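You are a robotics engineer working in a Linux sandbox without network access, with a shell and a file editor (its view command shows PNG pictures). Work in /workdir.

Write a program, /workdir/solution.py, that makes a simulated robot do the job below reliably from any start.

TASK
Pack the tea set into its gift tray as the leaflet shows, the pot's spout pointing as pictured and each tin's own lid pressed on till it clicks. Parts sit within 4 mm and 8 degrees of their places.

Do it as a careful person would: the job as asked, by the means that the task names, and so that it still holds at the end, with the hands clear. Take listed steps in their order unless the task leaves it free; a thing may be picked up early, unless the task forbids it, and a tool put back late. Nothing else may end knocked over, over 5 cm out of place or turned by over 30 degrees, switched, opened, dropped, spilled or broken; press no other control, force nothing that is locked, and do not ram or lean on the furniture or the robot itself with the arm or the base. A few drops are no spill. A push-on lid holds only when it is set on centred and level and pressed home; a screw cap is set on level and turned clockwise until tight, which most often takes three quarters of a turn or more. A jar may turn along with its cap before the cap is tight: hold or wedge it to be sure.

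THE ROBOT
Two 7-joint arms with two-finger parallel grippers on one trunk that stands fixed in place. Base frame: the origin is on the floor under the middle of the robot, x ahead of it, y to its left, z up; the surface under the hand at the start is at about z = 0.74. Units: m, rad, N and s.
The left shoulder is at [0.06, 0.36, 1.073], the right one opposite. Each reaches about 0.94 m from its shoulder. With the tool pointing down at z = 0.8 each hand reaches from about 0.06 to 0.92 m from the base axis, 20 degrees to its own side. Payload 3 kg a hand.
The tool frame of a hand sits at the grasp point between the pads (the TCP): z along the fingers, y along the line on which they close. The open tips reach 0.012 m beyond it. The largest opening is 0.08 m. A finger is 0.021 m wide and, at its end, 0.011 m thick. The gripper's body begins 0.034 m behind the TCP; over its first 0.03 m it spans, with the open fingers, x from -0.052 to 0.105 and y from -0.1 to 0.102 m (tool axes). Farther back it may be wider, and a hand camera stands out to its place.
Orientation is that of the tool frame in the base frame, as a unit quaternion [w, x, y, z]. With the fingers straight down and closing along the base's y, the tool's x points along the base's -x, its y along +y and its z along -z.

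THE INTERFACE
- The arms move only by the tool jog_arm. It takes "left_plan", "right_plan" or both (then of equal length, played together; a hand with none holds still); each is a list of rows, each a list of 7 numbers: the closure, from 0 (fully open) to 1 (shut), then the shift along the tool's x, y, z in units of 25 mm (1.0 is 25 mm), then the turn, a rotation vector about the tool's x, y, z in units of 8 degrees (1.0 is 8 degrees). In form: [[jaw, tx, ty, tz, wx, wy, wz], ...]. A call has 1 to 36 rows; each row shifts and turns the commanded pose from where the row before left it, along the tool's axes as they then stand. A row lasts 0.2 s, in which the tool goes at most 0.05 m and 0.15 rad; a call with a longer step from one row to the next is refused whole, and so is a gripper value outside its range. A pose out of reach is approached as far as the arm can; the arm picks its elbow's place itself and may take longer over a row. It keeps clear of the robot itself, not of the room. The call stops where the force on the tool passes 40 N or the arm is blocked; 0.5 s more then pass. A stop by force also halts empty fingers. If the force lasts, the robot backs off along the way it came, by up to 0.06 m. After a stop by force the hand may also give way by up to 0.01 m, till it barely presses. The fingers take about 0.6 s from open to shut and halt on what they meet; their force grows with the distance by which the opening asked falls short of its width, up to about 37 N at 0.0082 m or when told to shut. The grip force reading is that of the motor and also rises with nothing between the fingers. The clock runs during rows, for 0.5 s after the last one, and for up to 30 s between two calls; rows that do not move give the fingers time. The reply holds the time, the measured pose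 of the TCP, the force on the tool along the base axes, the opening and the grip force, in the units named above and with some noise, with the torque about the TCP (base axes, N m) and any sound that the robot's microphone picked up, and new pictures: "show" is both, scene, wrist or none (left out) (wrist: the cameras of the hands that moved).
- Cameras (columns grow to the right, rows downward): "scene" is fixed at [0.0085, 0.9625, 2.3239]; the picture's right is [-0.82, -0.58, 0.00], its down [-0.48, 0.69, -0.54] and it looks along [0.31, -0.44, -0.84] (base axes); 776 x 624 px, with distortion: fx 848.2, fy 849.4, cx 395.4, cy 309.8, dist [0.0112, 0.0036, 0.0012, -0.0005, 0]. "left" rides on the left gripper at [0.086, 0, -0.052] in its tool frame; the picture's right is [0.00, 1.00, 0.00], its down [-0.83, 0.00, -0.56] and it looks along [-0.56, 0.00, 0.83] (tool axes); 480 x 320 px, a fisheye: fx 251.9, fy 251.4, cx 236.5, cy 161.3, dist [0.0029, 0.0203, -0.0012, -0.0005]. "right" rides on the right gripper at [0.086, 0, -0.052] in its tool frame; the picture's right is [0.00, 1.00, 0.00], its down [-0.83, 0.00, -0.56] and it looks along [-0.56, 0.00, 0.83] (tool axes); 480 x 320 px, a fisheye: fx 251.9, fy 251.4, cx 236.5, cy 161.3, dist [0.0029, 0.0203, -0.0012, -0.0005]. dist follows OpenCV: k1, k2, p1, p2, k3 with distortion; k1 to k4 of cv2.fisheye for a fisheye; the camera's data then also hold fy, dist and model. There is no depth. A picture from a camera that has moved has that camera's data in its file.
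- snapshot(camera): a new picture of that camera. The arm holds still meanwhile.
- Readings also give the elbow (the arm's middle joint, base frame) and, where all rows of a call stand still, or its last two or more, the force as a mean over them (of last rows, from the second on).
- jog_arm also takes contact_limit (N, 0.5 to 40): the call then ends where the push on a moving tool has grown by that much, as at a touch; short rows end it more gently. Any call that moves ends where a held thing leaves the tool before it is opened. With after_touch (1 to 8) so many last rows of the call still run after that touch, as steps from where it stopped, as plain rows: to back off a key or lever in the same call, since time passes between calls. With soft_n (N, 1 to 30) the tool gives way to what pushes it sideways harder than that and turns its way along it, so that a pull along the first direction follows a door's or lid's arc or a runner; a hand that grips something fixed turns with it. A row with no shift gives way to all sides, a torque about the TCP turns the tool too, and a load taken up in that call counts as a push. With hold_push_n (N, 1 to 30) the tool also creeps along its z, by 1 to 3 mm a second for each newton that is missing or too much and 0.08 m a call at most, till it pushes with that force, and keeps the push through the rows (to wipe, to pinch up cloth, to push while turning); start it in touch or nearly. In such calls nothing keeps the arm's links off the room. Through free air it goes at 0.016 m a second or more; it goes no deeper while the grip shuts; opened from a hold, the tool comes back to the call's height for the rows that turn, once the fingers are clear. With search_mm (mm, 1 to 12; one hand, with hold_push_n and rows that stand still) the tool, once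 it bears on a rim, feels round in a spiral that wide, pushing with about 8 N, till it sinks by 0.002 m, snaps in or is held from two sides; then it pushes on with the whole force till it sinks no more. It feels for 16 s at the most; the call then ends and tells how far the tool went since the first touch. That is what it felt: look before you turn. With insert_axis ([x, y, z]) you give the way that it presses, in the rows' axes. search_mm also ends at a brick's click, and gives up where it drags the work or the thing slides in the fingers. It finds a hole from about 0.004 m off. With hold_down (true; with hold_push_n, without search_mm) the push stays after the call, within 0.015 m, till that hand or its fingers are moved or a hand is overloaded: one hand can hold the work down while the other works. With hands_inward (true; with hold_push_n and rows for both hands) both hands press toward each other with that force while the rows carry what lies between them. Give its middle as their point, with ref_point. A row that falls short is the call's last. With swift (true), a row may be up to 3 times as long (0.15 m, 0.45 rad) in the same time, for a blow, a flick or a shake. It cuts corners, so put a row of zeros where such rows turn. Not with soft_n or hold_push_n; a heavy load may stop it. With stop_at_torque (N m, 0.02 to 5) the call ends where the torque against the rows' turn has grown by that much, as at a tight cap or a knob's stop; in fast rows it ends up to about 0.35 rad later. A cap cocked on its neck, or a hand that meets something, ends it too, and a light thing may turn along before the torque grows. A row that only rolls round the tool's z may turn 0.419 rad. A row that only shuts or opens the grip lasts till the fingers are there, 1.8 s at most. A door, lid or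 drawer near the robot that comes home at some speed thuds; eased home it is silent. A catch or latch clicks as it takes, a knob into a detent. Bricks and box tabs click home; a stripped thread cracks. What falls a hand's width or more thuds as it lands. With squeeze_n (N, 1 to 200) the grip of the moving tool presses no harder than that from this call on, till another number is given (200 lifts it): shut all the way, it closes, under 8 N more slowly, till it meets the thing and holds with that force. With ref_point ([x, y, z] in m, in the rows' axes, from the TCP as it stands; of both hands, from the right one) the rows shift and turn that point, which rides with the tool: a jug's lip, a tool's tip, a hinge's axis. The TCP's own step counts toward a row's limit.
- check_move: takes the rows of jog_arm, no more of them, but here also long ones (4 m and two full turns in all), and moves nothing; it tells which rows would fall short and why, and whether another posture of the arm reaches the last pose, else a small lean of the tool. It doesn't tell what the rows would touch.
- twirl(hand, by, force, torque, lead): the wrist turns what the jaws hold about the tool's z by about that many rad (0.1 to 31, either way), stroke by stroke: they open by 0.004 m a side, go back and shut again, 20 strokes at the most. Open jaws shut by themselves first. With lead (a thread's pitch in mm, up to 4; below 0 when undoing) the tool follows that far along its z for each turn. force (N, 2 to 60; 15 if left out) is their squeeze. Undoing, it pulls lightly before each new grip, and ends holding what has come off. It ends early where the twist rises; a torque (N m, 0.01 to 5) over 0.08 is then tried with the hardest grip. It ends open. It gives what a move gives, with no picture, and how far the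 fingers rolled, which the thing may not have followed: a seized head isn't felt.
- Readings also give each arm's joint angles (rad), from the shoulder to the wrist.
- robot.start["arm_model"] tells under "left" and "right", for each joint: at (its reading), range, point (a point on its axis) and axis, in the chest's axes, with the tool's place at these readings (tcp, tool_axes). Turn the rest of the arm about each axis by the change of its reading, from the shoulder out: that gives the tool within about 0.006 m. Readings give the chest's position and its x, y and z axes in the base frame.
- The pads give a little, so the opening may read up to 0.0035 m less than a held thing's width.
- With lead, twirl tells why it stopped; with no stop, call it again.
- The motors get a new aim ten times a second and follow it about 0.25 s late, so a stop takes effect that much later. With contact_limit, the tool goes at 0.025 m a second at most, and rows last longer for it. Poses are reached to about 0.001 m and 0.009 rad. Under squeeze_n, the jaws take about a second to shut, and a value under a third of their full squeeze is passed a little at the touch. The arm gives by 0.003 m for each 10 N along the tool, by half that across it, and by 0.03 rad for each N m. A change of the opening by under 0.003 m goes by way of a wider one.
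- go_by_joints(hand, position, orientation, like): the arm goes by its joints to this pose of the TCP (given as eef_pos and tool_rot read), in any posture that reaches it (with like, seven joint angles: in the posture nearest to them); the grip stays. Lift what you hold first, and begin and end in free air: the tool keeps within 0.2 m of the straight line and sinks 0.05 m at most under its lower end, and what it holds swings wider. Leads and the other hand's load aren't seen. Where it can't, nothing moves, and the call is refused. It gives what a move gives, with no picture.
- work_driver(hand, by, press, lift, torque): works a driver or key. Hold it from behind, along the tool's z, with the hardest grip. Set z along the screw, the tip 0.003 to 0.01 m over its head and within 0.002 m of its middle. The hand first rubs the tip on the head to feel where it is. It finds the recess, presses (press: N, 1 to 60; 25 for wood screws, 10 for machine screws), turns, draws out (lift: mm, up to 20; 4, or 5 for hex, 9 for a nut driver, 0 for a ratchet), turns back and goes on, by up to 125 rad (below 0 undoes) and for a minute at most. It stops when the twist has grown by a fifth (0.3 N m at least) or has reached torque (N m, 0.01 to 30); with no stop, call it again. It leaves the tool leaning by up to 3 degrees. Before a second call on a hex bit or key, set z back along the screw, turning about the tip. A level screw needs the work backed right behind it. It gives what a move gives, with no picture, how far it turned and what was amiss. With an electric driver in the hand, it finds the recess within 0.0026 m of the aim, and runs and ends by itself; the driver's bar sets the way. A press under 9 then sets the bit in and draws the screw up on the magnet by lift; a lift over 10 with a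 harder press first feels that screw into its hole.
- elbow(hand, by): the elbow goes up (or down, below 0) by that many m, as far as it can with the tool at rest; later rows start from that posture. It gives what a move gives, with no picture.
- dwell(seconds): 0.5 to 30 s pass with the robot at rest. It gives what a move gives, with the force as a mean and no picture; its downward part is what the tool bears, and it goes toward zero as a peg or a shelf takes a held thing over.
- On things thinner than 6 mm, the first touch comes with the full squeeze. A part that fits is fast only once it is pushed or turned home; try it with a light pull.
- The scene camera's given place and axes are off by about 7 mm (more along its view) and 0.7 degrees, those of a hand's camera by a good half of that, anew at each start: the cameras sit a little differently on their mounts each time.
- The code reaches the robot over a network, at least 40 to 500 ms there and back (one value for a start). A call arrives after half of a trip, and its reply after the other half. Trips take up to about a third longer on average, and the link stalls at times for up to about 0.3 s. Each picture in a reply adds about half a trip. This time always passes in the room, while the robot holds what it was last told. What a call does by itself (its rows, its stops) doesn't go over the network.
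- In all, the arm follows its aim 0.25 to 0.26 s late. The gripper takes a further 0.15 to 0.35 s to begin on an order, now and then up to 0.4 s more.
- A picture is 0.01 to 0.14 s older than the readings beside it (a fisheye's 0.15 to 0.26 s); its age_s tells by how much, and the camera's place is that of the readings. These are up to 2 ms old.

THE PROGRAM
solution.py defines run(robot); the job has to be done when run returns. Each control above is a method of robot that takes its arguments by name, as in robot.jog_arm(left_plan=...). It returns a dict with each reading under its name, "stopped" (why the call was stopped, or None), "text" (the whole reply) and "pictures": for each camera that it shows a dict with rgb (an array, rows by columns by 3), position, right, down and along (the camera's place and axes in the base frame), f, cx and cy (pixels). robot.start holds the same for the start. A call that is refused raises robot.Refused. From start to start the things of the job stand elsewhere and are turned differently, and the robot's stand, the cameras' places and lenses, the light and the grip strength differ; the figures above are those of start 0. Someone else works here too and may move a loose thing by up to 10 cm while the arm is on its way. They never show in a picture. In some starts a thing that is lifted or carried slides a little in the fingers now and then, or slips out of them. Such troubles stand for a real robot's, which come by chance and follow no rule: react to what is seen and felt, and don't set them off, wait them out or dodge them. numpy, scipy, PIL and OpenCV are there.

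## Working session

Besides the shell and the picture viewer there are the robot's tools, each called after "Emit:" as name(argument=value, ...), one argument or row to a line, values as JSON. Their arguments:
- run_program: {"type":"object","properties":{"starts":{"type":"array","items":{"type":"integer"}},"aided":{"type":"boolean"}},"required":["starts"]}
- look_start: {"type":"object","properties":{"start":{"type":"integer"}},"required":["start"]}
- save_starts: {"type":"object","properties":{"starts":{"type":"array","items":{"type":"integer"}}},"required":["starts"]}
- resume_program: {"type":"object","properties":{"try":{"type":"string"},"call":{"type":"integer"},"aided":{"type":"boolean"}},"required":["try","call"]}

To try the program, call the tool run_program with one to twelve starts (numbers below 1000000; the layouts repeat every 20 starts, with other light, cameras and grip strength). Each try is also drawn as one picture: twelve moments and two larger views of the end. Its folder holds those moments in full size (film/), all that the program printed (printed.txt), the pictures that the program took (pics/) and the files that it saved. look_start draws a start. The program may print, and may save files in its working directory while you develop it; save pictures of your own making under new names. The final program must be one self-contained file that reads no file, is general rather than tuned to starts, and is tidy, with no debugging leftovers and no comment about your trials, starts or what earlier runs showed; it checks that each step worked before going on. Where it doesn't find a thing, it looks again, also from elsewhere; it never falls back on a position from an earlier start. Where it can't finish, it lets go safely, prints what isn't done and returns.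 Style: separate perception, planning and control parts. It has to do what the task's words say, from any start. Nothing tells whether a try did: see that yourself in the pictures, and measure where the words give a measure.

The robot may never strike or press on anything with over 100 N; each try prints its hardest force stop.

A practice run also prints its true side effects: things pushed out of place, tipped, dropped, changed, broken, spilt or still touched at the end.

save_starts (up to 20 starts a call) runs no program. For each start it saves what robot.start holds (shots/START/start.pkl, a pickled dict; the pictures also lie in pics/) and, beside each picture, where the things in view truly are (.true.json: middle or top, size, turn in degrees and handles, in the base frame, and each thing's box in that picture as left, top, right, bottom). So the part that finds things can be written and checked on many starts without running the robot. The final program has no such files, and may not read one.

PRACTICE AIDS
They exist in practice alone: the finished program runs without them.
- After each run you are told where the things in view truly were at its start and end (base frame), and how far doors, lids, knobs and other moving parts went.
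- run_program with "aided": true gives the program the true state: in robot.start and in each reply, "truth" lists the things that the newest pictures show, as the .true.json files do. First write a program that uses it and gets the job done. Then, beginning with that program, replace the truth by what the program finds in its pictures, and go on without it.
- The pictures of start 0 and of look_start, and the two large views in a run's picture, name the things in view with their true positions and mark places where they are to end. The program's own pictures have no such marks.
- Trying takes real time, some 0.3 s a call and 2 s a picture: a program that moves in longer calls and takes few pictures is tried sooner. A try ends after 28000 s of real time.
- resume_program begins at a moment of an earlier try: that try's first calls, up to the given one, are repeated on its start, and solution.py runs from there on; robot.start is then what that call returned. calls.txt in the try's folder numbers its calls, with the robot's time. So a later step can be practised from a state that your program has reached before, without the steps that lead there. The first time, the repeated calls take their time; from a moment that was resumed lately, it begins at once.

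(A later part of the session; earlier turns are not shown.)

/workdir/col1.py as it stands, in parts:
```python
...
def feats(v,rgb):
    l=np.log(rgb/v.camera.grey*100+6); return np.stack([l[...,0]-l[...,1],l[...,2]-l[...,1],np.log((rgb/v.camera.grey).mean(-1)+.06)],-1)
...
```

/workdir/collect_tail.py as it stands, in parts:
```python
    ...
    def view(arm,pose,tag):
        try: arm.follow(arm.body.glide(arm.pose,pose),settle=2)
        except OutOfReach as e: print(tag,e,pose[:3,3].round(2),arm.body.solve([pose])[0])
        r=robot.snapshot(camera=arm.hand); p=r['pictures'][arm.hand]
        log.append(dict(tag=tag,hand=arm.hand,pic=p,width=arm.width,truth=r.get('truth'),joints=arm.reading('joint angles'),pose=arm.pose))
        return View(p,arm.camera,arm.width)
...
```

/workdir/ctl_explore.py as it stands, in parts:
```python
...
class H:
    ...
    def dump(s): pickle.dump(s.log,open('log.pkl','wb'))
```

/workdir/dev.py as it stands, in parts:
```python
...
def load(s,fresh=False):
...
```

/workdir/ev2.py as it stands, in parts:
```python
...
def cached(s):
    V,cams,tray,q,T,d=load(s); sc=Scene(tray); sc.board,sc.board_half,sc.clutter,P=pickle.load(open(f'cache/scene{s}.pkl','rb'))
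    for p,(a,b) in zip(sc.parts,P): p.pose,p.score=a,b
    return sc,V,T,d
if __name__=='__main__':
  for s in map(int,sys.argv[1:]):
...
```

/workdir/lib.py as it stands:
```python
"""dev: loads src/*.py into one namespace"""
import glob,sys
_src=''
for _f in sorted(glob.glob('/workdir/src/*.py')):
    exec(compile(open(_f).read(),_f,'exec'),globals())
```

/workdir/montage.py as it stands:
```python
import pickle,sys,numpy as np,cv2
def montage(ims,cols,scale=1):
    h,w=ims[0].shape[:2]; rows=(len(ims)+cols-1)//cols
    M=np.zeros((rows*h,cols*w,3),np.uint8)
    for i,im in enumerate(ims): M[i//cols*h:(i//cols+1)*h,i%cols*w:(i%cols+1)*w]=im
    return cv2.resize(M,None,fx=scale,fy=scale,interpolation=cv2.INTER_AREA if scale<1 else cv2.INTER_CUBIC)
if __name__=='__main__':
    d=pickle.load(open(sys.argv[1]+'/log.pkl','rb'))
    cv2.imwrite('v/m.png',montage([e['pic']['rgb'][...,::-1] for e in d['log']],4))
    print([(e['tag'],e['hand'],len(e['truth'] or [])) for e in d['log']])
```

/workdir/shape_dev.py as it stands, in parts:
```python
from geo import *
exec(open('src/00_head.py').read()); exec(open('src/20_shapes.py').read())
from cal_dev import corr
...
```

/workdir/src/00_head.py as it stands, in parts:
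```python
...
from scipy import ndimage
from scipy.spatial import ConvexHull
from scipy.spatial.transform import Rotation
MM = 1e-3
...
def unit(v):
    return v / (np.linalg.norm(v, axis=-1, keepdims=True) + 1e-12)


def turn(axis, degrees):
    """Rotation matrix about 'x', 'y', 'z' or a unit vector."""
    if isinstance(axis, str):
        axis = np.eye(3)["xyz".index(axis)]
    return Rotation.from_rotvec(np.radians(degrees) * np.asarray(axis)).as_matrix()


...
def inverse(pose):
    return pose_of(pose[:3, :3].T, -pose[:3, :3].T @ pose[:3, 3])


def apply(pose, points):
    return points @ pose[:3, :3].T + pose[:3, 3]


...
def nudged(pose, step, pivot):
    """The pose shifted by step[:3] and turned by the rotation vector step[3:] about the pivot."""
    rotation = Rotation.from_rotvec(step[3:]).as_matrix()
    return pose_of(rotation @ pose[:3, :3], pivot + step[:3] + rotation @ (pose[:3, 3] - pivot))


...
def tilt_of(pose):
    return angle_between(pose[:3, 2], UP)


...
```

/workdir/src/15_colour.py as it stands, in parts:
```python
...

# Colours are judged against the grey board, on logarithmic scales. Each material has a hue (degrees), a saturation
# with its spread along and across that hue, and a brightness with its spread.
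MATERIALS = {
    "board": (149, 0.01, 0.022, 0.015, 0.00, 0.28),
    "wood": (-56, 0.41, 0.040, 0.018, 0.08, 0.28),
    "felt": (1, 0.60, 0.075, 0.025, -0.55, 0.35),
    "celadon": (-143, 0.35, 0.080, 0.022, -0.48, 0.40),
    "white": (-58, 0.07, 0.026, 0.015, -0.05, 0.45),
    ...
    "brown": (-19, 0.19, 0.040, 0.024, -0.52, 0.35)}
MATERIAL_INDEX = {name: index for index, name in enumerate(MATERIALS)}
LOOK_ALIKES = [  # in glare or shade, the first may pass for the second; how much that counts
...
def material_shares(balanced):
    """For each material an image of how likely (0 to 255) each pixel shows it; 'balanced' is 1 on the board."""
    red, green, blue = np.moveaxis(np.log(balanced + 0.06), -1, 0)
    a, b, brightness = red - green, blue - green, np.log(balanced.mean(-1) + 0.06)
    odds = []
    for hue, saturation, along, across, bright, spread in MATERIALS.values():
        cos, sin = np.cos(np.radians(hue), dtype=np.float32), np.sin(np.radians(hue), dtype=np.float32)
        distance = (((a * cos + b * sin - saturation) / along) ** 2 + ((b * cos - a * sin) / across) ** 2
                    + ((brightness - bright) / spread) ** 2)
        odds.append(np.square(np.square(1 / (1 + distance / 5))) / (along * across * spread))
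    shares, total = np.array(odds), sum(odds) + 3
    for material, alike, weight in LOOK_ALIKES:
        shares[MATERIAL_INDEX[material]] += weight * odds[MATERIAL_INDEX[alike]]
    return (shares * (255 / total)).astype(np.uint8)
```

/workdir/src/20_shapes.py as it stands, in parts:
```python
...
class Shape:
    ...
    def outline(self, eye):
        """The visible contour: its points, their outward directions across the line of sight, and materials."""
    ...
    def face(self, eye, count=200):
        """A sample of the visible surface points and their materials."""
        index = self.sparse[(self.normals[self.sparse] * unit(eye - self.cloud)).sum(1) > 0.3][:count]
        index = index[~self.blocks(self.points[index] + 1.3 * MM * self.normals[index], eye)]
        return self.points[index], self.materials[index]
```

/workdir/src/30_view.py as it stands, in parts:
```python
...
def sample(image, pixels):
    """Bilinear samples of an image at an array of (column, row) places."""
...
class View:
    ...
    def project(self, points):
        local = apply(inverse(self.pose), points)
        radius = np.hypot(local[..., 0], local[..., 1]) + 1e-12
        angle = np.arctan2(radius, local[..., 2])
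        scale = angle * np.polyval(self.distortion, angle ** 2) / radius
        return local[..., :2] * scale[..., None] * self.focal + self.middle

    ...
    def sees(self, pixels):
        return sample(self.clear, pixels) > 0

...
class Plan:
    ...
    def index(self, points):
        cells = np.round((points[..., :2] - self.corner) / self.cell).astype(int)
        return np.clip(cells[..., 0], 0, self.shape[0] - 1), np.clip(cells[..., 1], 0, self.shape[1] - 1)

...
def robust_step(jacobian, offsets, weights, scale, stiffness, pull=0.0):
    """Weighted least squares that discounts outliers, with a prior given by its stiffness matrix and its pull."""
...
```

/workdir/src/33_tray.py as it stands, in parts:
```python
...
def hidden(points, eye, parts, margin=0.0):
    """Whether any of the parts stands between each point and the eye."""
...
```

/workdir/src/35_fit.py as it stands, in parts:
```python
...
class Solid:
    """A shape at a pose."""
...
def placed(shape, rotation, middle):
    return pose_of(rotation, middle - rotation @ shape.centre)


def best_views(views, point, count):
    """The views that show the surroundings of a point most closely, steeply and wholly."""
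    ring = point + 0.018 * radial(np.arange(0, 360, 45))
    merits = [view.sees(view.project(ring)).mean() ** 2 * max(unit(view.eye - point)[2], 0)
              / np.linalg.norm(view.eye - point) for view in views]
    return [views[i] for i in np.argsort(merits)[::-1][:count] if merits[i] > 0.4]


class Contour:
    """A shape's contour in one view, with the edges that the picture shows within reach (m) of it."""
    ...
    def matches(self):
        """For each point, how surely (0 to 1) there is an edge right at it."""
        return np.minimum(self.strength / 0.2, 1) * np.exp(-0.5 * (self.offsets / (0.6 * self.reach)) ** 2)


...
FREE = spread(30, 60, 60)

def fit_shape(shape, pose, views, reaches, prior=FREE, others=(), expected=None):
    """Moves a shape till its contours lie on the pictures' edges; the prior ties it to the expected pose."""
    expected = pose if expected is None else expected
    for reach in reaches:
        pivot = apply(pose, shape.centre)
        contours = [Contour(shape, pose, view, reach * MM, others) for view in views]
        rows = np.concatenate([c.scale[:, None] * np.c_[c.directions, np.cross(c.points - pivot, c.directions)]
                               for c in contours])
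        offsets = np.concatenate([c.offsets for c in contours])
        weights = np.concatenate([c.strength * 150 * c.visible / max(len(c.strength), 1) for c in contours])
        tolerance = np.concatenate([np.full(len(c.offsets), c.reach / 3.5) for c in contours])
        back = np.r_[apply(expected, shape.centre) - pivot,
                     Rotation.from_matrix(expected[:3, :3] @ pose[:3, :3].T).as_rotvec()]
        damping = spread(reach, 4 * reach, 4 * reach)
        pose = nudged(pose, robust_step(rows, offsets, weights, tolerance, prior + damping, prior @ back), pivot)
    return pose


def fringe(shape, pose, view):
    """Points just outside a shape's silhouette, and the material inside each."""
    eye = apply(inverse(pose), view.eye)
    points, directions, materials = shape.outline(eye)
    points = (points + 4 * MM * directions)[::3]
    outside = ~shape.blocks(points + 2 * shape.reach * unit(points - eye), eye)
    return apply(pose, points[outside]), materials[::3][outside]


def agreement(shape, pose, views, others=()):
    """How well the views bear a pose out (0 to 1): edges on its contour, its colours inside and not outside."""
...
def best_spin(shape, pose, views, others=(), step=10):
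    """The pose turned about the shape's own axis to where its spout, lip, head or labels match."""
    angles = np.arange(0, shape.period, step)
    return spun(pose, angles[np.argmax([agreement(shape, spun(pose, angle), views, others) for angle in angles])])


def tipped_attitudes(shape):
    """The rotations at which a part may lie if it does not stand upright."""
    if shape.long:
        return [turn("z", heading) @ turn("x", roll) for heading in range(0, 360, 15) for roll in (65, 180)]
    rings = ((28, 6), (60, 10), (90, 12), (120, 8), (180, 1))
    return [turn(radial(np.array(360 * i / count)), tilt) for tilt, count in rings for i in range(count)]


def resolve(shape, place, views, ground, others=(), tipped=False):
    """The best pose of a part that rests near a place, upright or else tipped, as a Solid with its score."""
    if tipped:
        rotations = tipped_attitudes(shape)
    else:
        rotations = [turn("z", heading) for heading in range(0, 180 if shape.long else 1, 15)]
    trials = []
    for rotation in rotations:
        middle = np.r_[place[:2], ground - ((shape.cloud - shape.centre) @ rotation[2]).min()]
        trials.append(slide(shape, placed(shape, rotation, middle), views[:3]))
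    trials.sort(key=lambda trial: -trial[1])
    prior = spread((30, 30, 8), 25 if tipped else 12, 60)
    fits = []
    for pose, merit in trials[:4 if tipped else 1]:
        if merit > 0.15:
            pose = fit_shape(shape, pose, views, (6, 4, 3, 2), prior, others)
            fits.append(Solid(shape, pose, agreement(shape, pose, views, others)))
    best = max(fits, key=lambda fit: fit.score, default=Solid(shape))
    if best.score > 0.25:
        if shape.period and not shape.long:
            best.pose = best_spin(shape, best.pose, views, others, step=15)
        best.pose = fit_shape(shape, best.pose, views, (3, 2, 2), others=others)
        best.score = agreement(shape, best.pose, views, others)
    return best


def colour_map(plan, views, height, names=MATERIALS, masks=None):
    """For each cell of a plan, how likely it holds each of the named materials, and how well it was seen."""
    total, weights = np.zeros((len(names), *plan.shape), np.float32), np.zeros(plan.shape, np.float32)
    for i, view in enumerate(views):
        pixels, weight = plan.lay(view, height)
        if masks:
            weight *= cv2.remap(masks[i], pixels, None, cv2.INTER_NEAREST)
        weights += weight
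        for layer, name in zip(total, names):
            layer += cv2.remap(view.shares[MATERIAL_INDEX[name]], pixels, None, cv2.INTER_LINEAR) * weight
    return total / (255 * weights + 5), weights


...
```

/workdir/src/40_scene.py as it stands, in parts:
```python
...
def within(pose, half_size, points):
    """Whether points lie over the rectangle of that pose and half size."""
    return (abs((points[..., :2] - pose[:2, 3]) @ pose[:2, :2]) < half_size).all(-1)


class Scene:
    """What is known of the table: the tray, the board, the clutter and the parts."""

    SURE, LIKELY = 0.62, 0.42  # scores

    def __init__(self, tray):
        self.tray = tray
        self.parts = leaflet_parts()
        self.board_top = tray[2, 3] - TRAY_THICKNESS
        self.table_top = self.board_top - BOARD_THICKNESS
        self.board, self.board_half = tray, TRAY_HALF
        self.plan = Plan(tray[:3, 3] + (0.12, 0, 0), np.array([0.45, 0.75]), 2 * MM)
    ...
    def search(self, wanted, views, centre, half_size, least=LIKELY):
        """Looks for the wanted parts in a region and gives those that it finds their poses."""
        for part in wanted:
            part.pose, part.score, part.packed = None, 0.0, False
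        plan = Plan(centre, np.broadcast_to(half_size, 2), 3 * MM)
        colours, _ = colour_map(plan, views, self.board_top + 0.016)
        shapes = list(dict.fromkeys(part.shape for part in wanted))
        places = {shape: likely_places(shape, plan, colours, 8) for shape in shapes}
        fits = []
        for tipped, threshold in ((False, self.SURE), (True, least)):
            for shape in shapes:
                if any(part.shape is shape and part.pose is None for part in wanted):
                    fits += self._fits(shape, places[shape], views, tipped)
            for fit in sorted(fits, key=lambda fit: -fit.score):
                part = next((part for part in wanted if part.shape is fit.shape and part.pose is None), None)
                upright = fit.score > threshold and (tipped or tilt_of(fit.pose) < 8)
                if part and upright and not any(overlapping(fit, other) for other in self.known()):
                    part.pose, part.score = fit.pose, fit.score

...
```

View /workdir/v/m.png

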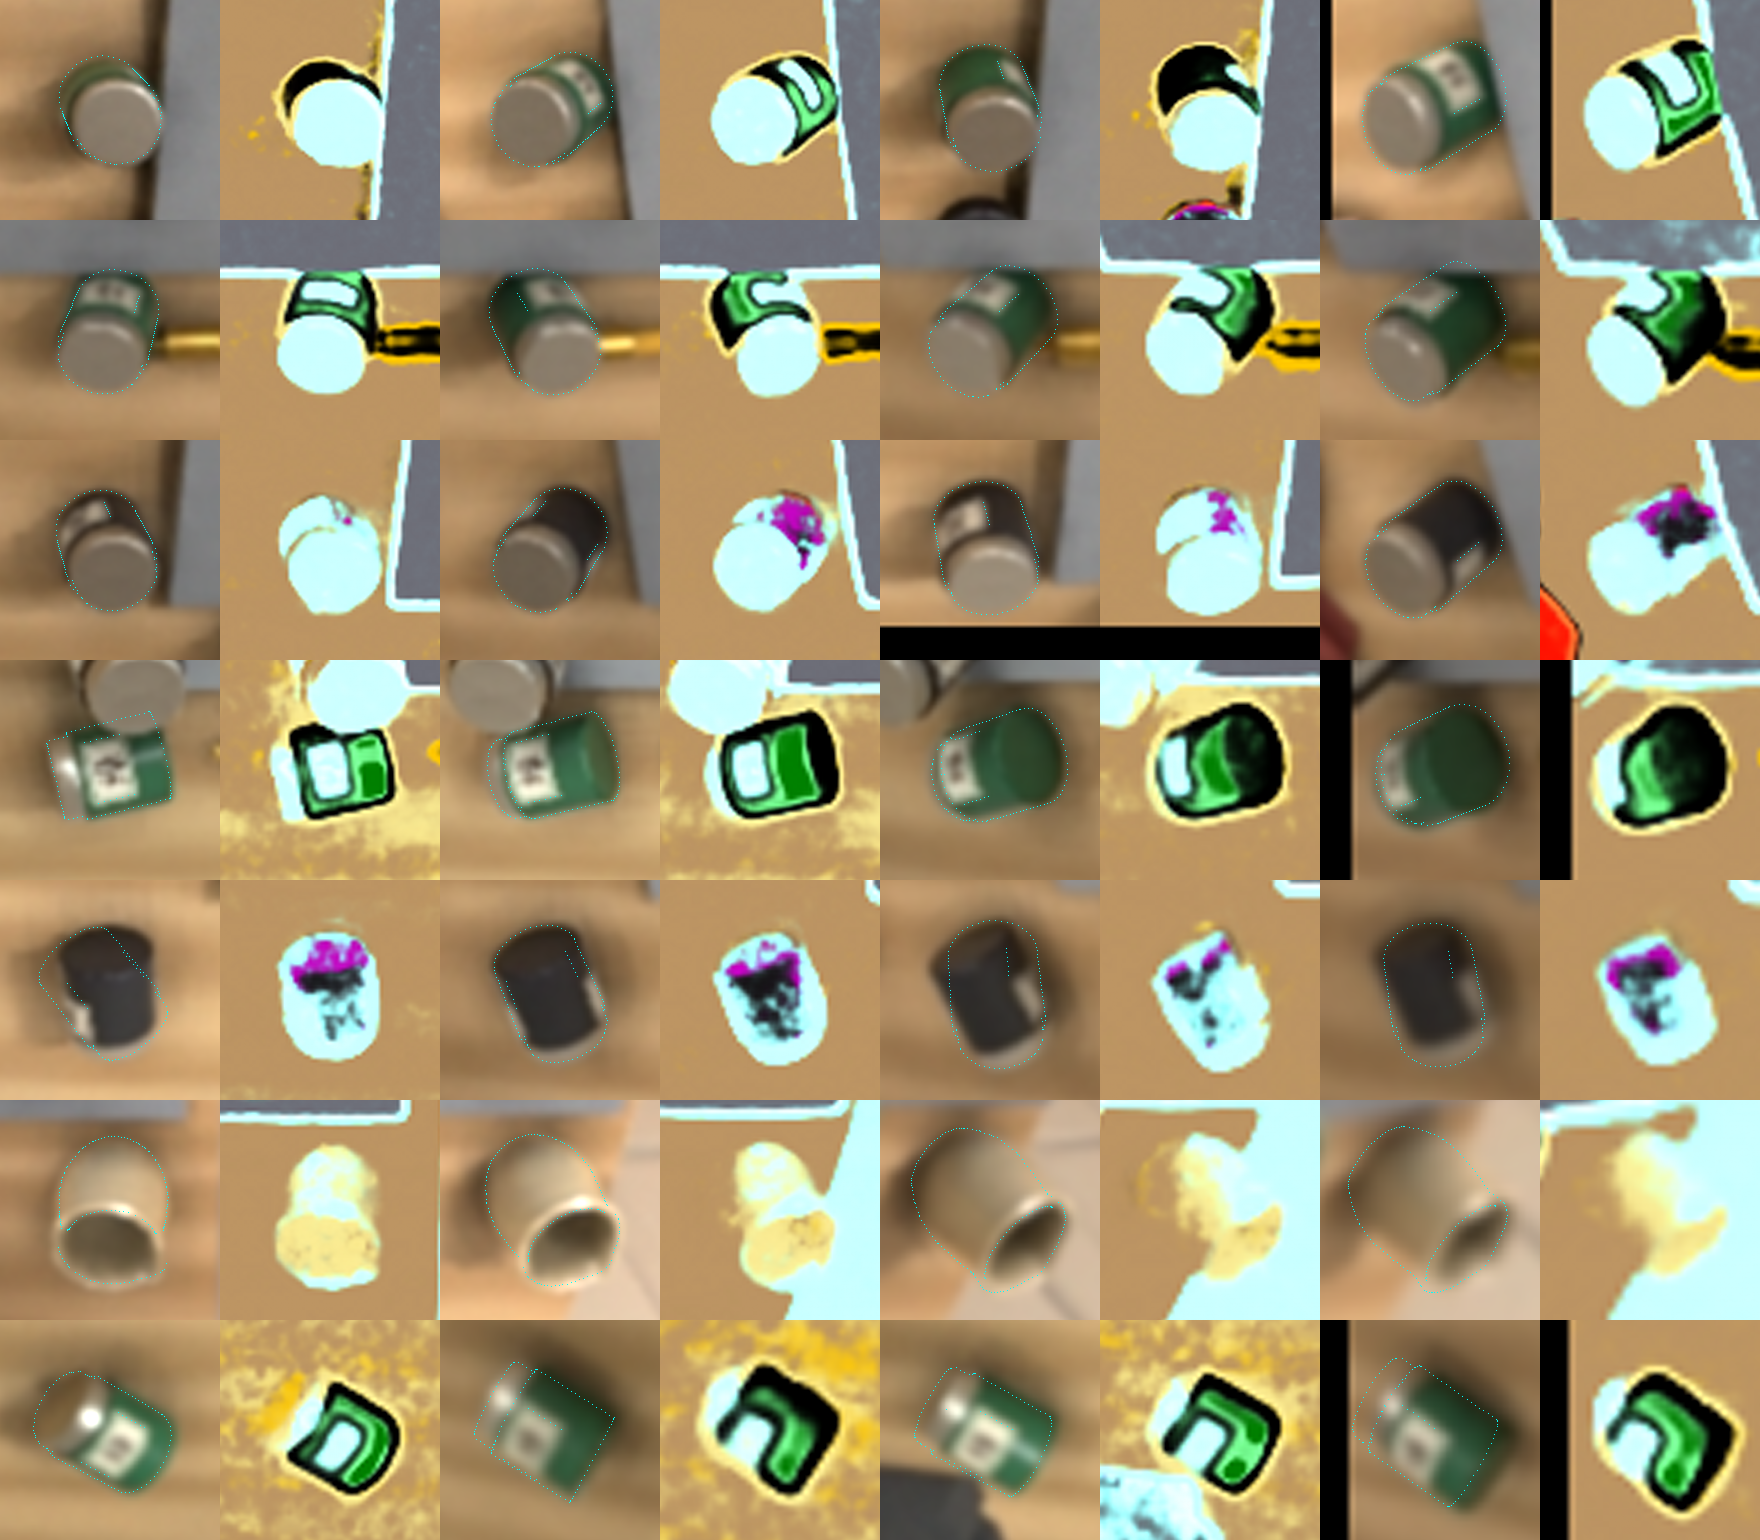

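```bash
cd /workdir; cat > coldata.py <<'E'
"""dev: colour samples from verified fits on the survey data -> cache/col_survey.pkl"""
from ev2 import *
def samples(shape,pose,v,others=(),margin=1.0):
    eye=apply(inverse(pose),v.eye); p,m=shape.face(eye,400); P=apply(pose,p); px=v.project(P)
    o=v.project(apply(pose,shape.outline(eye)[0]))
    if len(o)==0 or len(px)==0: return np.zeros((0,4))
    k=v.sees(px)&~hidden(P,v.eye,others)&(np.linalg.norm(px[:,None]-o,axis=2).min(1)>margin)
    return np.c_[feats(v,sample(v.smooth,px[k])),m[k]]
if __name__=='__main__':
  rows=[]; rng=np.random.default_rng(0)
  for s in map(int,sys.argv[2:]):
    sc,V,T,d=cached(s); V=[v for v in V if v.tag!='leaflet']; S=[]
    for t in T:
        if t['name'] not in SH: continue
        sh=SH[t['name']]; c=np.array(t['centre']); W=best_views(V,c,4)
        if t.get('tilt',0)<3: P=fit_shape(sh,placed(sh,turn('z',t['yaw']),c),W,(2,2),spread(2,1,3))
        else:
            f=resolve(sh,c,W,.742,tipped=True); P=f.pose
            if P is None or abs(tilt_of(P)-t['tilt'])>10 or np.linalg.norm(f.middle-c)>.005: continue
        S.append(Solid(sh,P))
    S+=[p for p in sc.parts if p.name=='lid of the black tin' and p.pose is not None and p.score>.55]
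    for a in S:
        wood=not within(sc.board,sc.board_half-.01,a.middle)
        for v in best_views(V,a.middle,6):
            r=samples(a.shape,a.pose,v,[b for b in S if b is not a]); rows.append(np.c_[r,np.full(len(r),1. if wood else 0)])
    for v in V:
        if v.tag=='first': continue
        for name,lo,hi,z in (('felt',(-.178,-.1),(.178,.1),0),('board',(-.4,-.13),(.4,.21),-.018),('wood',(-.4,.225),(.47,.35),-.03),('wood',(.42,-.13),(.52,.3),-.03)):
            p=np.c_[rng.uniform(lo,hi,(100,2)),np.full(100,z)]
            if name=='board': p=p[(abs(p[:,0])>.2)|(abs(p[:,1])>.12)]
            P=apply(sc.tray,p); px=v.project(P); k=v.sees(px)&~hidden(P,v.eye,S,.003)&(unit(v.eye-P)[:,2]>.6)&(ndimage.maximum_filter(sc.clutter,9)[sc.plan.index(P)]==0)
            rows.append(np.c_[feats(v,sample(v.smooth,px[k])),np.full(k.sum(),MATERIAL_INDEX[name]),np.zeros(k.sum())])
  pickle.dump(np.concatenate(rows).astype(np.float32),open(f'cache/col_{sys.argv[1]}.pkl','wb'))
E
cat > colem.py <<'E'
"""dev: fits the mixture table; columns of the samples: a, b, l, material, group"""
from dev import *
D=np.concatenate([pickle.load(open(f,'rb')) for f in glob.glob('cache/col_*.pkl')]).astype(float); rng=np.random.default_rng(0)
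K={'board':2,'wood':2,'felt':2,'hollow':1,'bamboo':2,'blue':2,'celadon':2,'brown':2}
def dens(c,f):
    h,s,al,ac,b,sp,w=c; u=np.array([np.cos(h),np.sin(h)]); g=np.c_[f[:,:2]@u-s,f[:,:2]@[-u[1],u[0]],f[:,2]-b]
    d=((g/[al,ac,sp])**2).sum(1); return w/(al*ac*sp)/(1+d/5)**4,d
lines=[]
for name,i in MATERIAL_INDEX.items():
    X=D[D[:,3]==i]; G=[X[X[:,4]==g] for g in np.unique(X[:,4])]; G=[g for g in G if len(g)>100]
    f=np.concatenate([g[rng.integers(0,len(g),int(5000*min(1,(len(g)/3000))**.5))] for g in G])[:,:3]; best=None
    for trial in range(5):
        k=K.get(name,3); C=[(np.arctan2(p[1],p[0]),np.hypot(p[0],p[1]),.1,.05,p[2],.4,1/k) for p in f[rng.integers(0,len(f),k)]]
        for it in range(50):
            P,Dd=map(np.array,zip(*[dens(c,f) for c in C])); tot=P.sum(0)+1; R=P/tot; U=R*8/(5+Dd); C=[]
            for r,u in zip(R,U):
                m=u@f/u.sum(); h=np.arctan2(m[1],m[0]); e=np.array([np.cos(h),np.sin(h)]); g=np.c_[(f[:,:2]-m[:2])@e,(f[:,:2]-m[:2])@[-e[1],e[0]],f[:,2]-m[2]]
                sd=np.sqrt(u@g**2/r.sum()+np.array([.012,.010,.12])**2); C.append((h,np.hypot(m[0],m[1]),sd[0],sd[1],m[2],sd[2],r.mean()))
        ll=np.log(tot).mean()
        if best is None or ll>best[0]: best=(ll,C)
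    C=sorted(best[1],key=lambda c:-c[6])
    lines.append('    "%s": ['%name+(',\n'+' '*(len(name)+9)).join('(%.0f, %.2f, %.3f, %.3f, %.2f, %.2f, %.2f)'%(np.degrees(c[0]),*c[1:]) for c in C)+']')
s=open('src/15_colour.py').read(); a=s.index('MATERIALS = {'); b=s.index('MATERIAL_INDEX = ')
open('src/15_colour.py','w').write(s[:a]+'MATERIALS = {\n'+',\n'.join(lines)+'}\n'+s[b:]); print('\n'.join(lines))
E
export OMP_NUM_THREADS=1 OPENBLAS_NUM_THREADS=1; (python coldata.py a $(seq 0 10) &  python coldata.py b $(seq 11 21); wait); python colem.py
python - <<'E'
s=open('src/15_colour.py').read()
s=s.replace('''Each material has a hue (degrees), a saturation
# with its spread along and across that hue, and a brightness with its spread.''','''A material has a few typical looks: hue (degrees),
# saturation, its spread along and across that hue, brightness, its spread, and how common the look is.''')
a=s.index('    odds = []\n'); b=s.index('    shares, total')
s=s[:a]+'''    odds = np.zeros((len(MATERIALS), *a.shape), np.float32)
    for layer, looks in zip(odds, MATERIALS.values()):
        for hue, saturation, along, across, bright, spread, weight in looks:
            cos, sin = np.cos(np.radians(hue), dtype=np.float32), np.sin(np.radians(hue), dtype=np.float32)
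            distance = (((a * cos + b * sin - saturation) / along) ** 2 + ((b * cos - a * sin) / across) ** 2
                        + ((brightness - bright) / spread) ** 2)
            layer += np.square(np.square(1 / (1 + distance / 5))) * (weight / (along * across * spread))
    odds[:3] *= 2.5  # the ground fills most of a picture
'''+s[b:]
s=s.replace("np.array(odds), sum(odds) + 3","odds.copy(), odds.sum(0) + 2")
open('src/15_colour.py','w').write(s)
E
```

```text
    "board": [(147, 0.01, 0.018, 0.014, 0.10, 0.20, 0.94),
              (-56, 0.03, 0.026, 0.022, -0.37, 0.22, 0.03)]
    "wood": [(-57, 0.39, 0.035, 0.018, 0.23, 0.19, 0.59),
             (-57, 0.42, 0.029, 0.016, 0.13, 0.20, 0.38)]
    "felt": [(1, 0.63, 0.045, 0.021, -0.36, 0.20, 0.80),
             (4, 0.48, 0.054, 0.022, -0.95, 0.26, 0.15)]
    "celadon": [(-142, 0.35, 0.052, 0.022, -0.35, 0.29, 0.60),
                (-135, 0.24, 0.042, 0.043, 0.00, 0.26, 0.35)]
    "white": [(-60, 0.06, 0.024, 0.014, 0.33, 0.26, 0.59),
              (-61, 0.09, 0.024, 0.015, -0.14, 0.27, 0.39),
              (-56, 0.18, 0.046, 0.018, 0.16, 0.26, 0.02)]
    "blue": [(113, 0.32, 0.121, 0.048, -0.37, 0.32, 0.53),
             (128, 0.69, 0.079, 0.041, -0.88, 0.30, 0.40)]
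    "clay": [(-25, 0.53, 0.038, 0.026, -0.34, 0.21, 0.50),
             (-23, 0.47, 0.045, 0.019, -0.21, 0.22, 0.38),
             (-19, 0.36, 0.064, 0.019, -0.13, 0.28, 0.10)]
    "hollow": [(-18, 0.81, 0.180, 0.067, -1.65, 0.38, 0.90)]
    "cream": [(-66, 0.24, 0.038, 0.017, 0.18, 0.24, 0.61),
              (-65, 0.33, 0.035, 0.019, -0.18, 0.23, 0.26),
              (-67, 0.42, 0.050, 0.018, -0.59, 0.22, 0.13)]
    "steel": [(-57, 0.18, 0.044, 0.018, 0.00, 0.22, 0.73),
              (-73, 0.12, 0.027, 0.051, 0.17, 0.32, 0.17),
              (-32, 0.26, 0.059, 0.057, -0.08, 0.23, 0.07)]
    "red": [(-7, 1.11, 0.075, 0.031, -0.36, 0.22, 0.51),
            (-5, 0.89, 0.115, 0.029, -0.37, 0.32, 0.23),
            (-13, 0.80, 0.224, 0.061, -0.46, 0.24, 0.20)]
    "green": [(-150, 0.69, 0.061, 0.026, -0.49, 0.24, 0.53),
              (-143, 0.53, 0.078, 0.060, -0.60, 0.27, 0.28),
              (-129, 0.31, 0.090, 0.083, -0.45, 0.29, 0.14)]
    "black": [(18, 0.04, 0.029, 0.028, -0.84, 0.29, 0.59),
              (-30, 0.09, 0.050, 0.028, -0.91, 0.23, 0.24),
              (-50, 0.21, 0.088, 0.025, -0.76, 0.31, 0.16)]
    "bamboo": [(-65, 0.65, 0.056, 0.018, -0.12, 0.18, 0.64),
               (-63, 0.54, 0.054, 0.018, 0.02, 0.18, 0.35)]
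    "brown": [(-17, 0.16, 0.036, 0.020, -0.46, 0.30, 0.56),
              (-24, 0.21, 0.033, 0.026, -0.57, 0.26, 0.43)]
```

```bash
cd /workdir; python - <<'E'
s=open('src/35_fit.py').read()
s=s.replace('''        """For each point, how surely (0 to 1) there is an edge right at it."""
        return np.minimum(self.strength / 0.2, 1) * np.exp(-0.5 * (self.offsets / (0.6 * self.reach)) ** 2)
''','''        """For each point, how surely (0 to 1) there is an edge right at it, but for a small shift of the view."""
        shift = robust_step(self.normals, self.offsets, self.strength, 1.0, np.eye(2) * (1 + self.strength.sum() / 8))
        misses = (self.offsets - self.normals @ shift) / (0.45 * self.reach)
        return np.minimum(self.strength / 0.2, 1) * np.exp(-0.5 * misses ** 2)
''')
a=s.index('def fit_shape('); b=s.index('def fringe(')
s=s[:a]+'''def fit_shape(shape, pose, views, reaches, prior=FREE, others=(), expected=None):
    """Moves a shape till its contours lie on the pictures' edges; the prior ties it to the expected pose.

    The arm's own errors shift each view by a pixel or so, which is allowed for.
    """
    expected = pose if expected is None else expected
    slack = np.eye(2 * len(views)) * 1.5
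    for reach in reaches:
        pivot = apply(pose, shape.centre)
        contours = [Contour(shape, pose, view, reach * MM, others) for view in views]
        rows = np.concatenate([c.scale[:, None] * np.c_[c.directions, np.cross(c.points - pivot, c.directions)]
                               for c in contours])
        rows = np.c_[rows, block_diag(*[c.normals for c in contours])]
        offsets = np.concatenate([c.offsets for c in contours])
        weights = np.concatenate([c.strength * 150 * c.visible / max(len(c.strength), 1) for c in contours])
        tolerance = np.concatenate([np.full(len(c.offsets), c.reach / 3) for c in contours])
        back = np.r_[apply(expected, shape.centre) - pivot,
                     Rotation.from_matrix(expected[:3, :3] @ pose[:3, :3].T).as_rotvec()]
        stiffness = block_diag(prior + spread(reach, 4 * reach, 4 * reach), slack)
        step = robust_step(rows, offsets, weights, tolerance, stiffness, np.r_[prior @ back, 0 * slack[0]])
        pose = nudged(pose, step[:6], pivot)
    return pose


'''+s[b:]
a=s.index('    prior = spread((30, 30, 8)'); b=s.index('def colour_map(')
s=s[:a]+'''    prior = spread((30, 30, 4), 30 if tipped else 0.1, 60)
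    fits = []
    for pose, merit in trials[:5 if tipped else 1]:
        if merit > 0.12:
            pose = fit_shape(shape, pose, views, (6, 4, 3, 2), prior, others)
            if shape.period and not shape.long and agreement(shape, pose, views[:2], others) > 0.15:
                pose = fit_shape(shape, best_spin(shape, pose, views[:2], others, 15), views, (3, 2), prior, others)
            fits.append(Solid(shape, pose, agreement(shape, pose, views, others)))
    best = max(fits, key=lambda fit: fit.score, default=Solid(shape))
    if best.score > 0.25:
        best.pose = fit_shape(shape, best.pose, views, (3, 2, 2), prior, others)
        best.score = agreement(shape, best.pose, views, others) * (0.92 if tipped else 1)
    return best


'''+s[b:]
s=s.replace("((28, 6), (60, 10)","((25, 6), (60, 10)")
open('src/35_fit.py','w').write(s)
s=open('src/00_head.py').read()
s=s.replace("from scipy.spatial import","from scipy.linalg import block_diag\nfrom scipy.spatial import")
open('src/00_head.py','w').write(s)
s=open('src/40_scene.py').read()
s=s.replace('''                upright = fit.score > threshold and (tipped or tilt_of(fit.pose) < 8)
                if part and upright and not''','''                if part and fit.score > threshold and not''')
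s=s.replace("SURE, LIKELY = 0.62, 0.42","SURE, LIKELY = 0.66, 0.40")
open('src/40_scene.py','w').write(s)
E
export OMP_NUM_THREADS=1 OPENBLAS_NUM_THREADS=1; (python ev2.py $(seq 0 10) > /tmp/a.txt 2>&1 &  python ev2.py $(seq 11 21) > /tmp/b.txt 2>&1; wait); cat /tmp/a.txt /tmp/b.txt | sed 's/board.*|//'
```

```text
Still running in the background as job /tmp/bash_jobs.1000/ee12bcff8c50 (pid 2619).
```

```bash
cd /workdir; cat /tmp/bash_jobs.1000/ee12bcff8c50/rc 2>/dev/null; ps aux | grep ev2 | head; wc -l src/*.py; tail -5 /tmp/a.txt /tmp/b.txt
```

```text
agent     2647  0.0  0.0   4320  2676 ?        S    08:58   0:00 grep ev2
   86 src/00_head.py
   68 src/15_colour.py
  173 src/20_shapes.py
   60 src/25_set.py
  172 src/30_view.py
  118 src/33_tray.py
  221 src/35_fit.py
   35 src/37_leaflet.py
  113 src/40_scene.py
   87 src/50_kin.py
   90 src/70_arm.py
 1223 total
```

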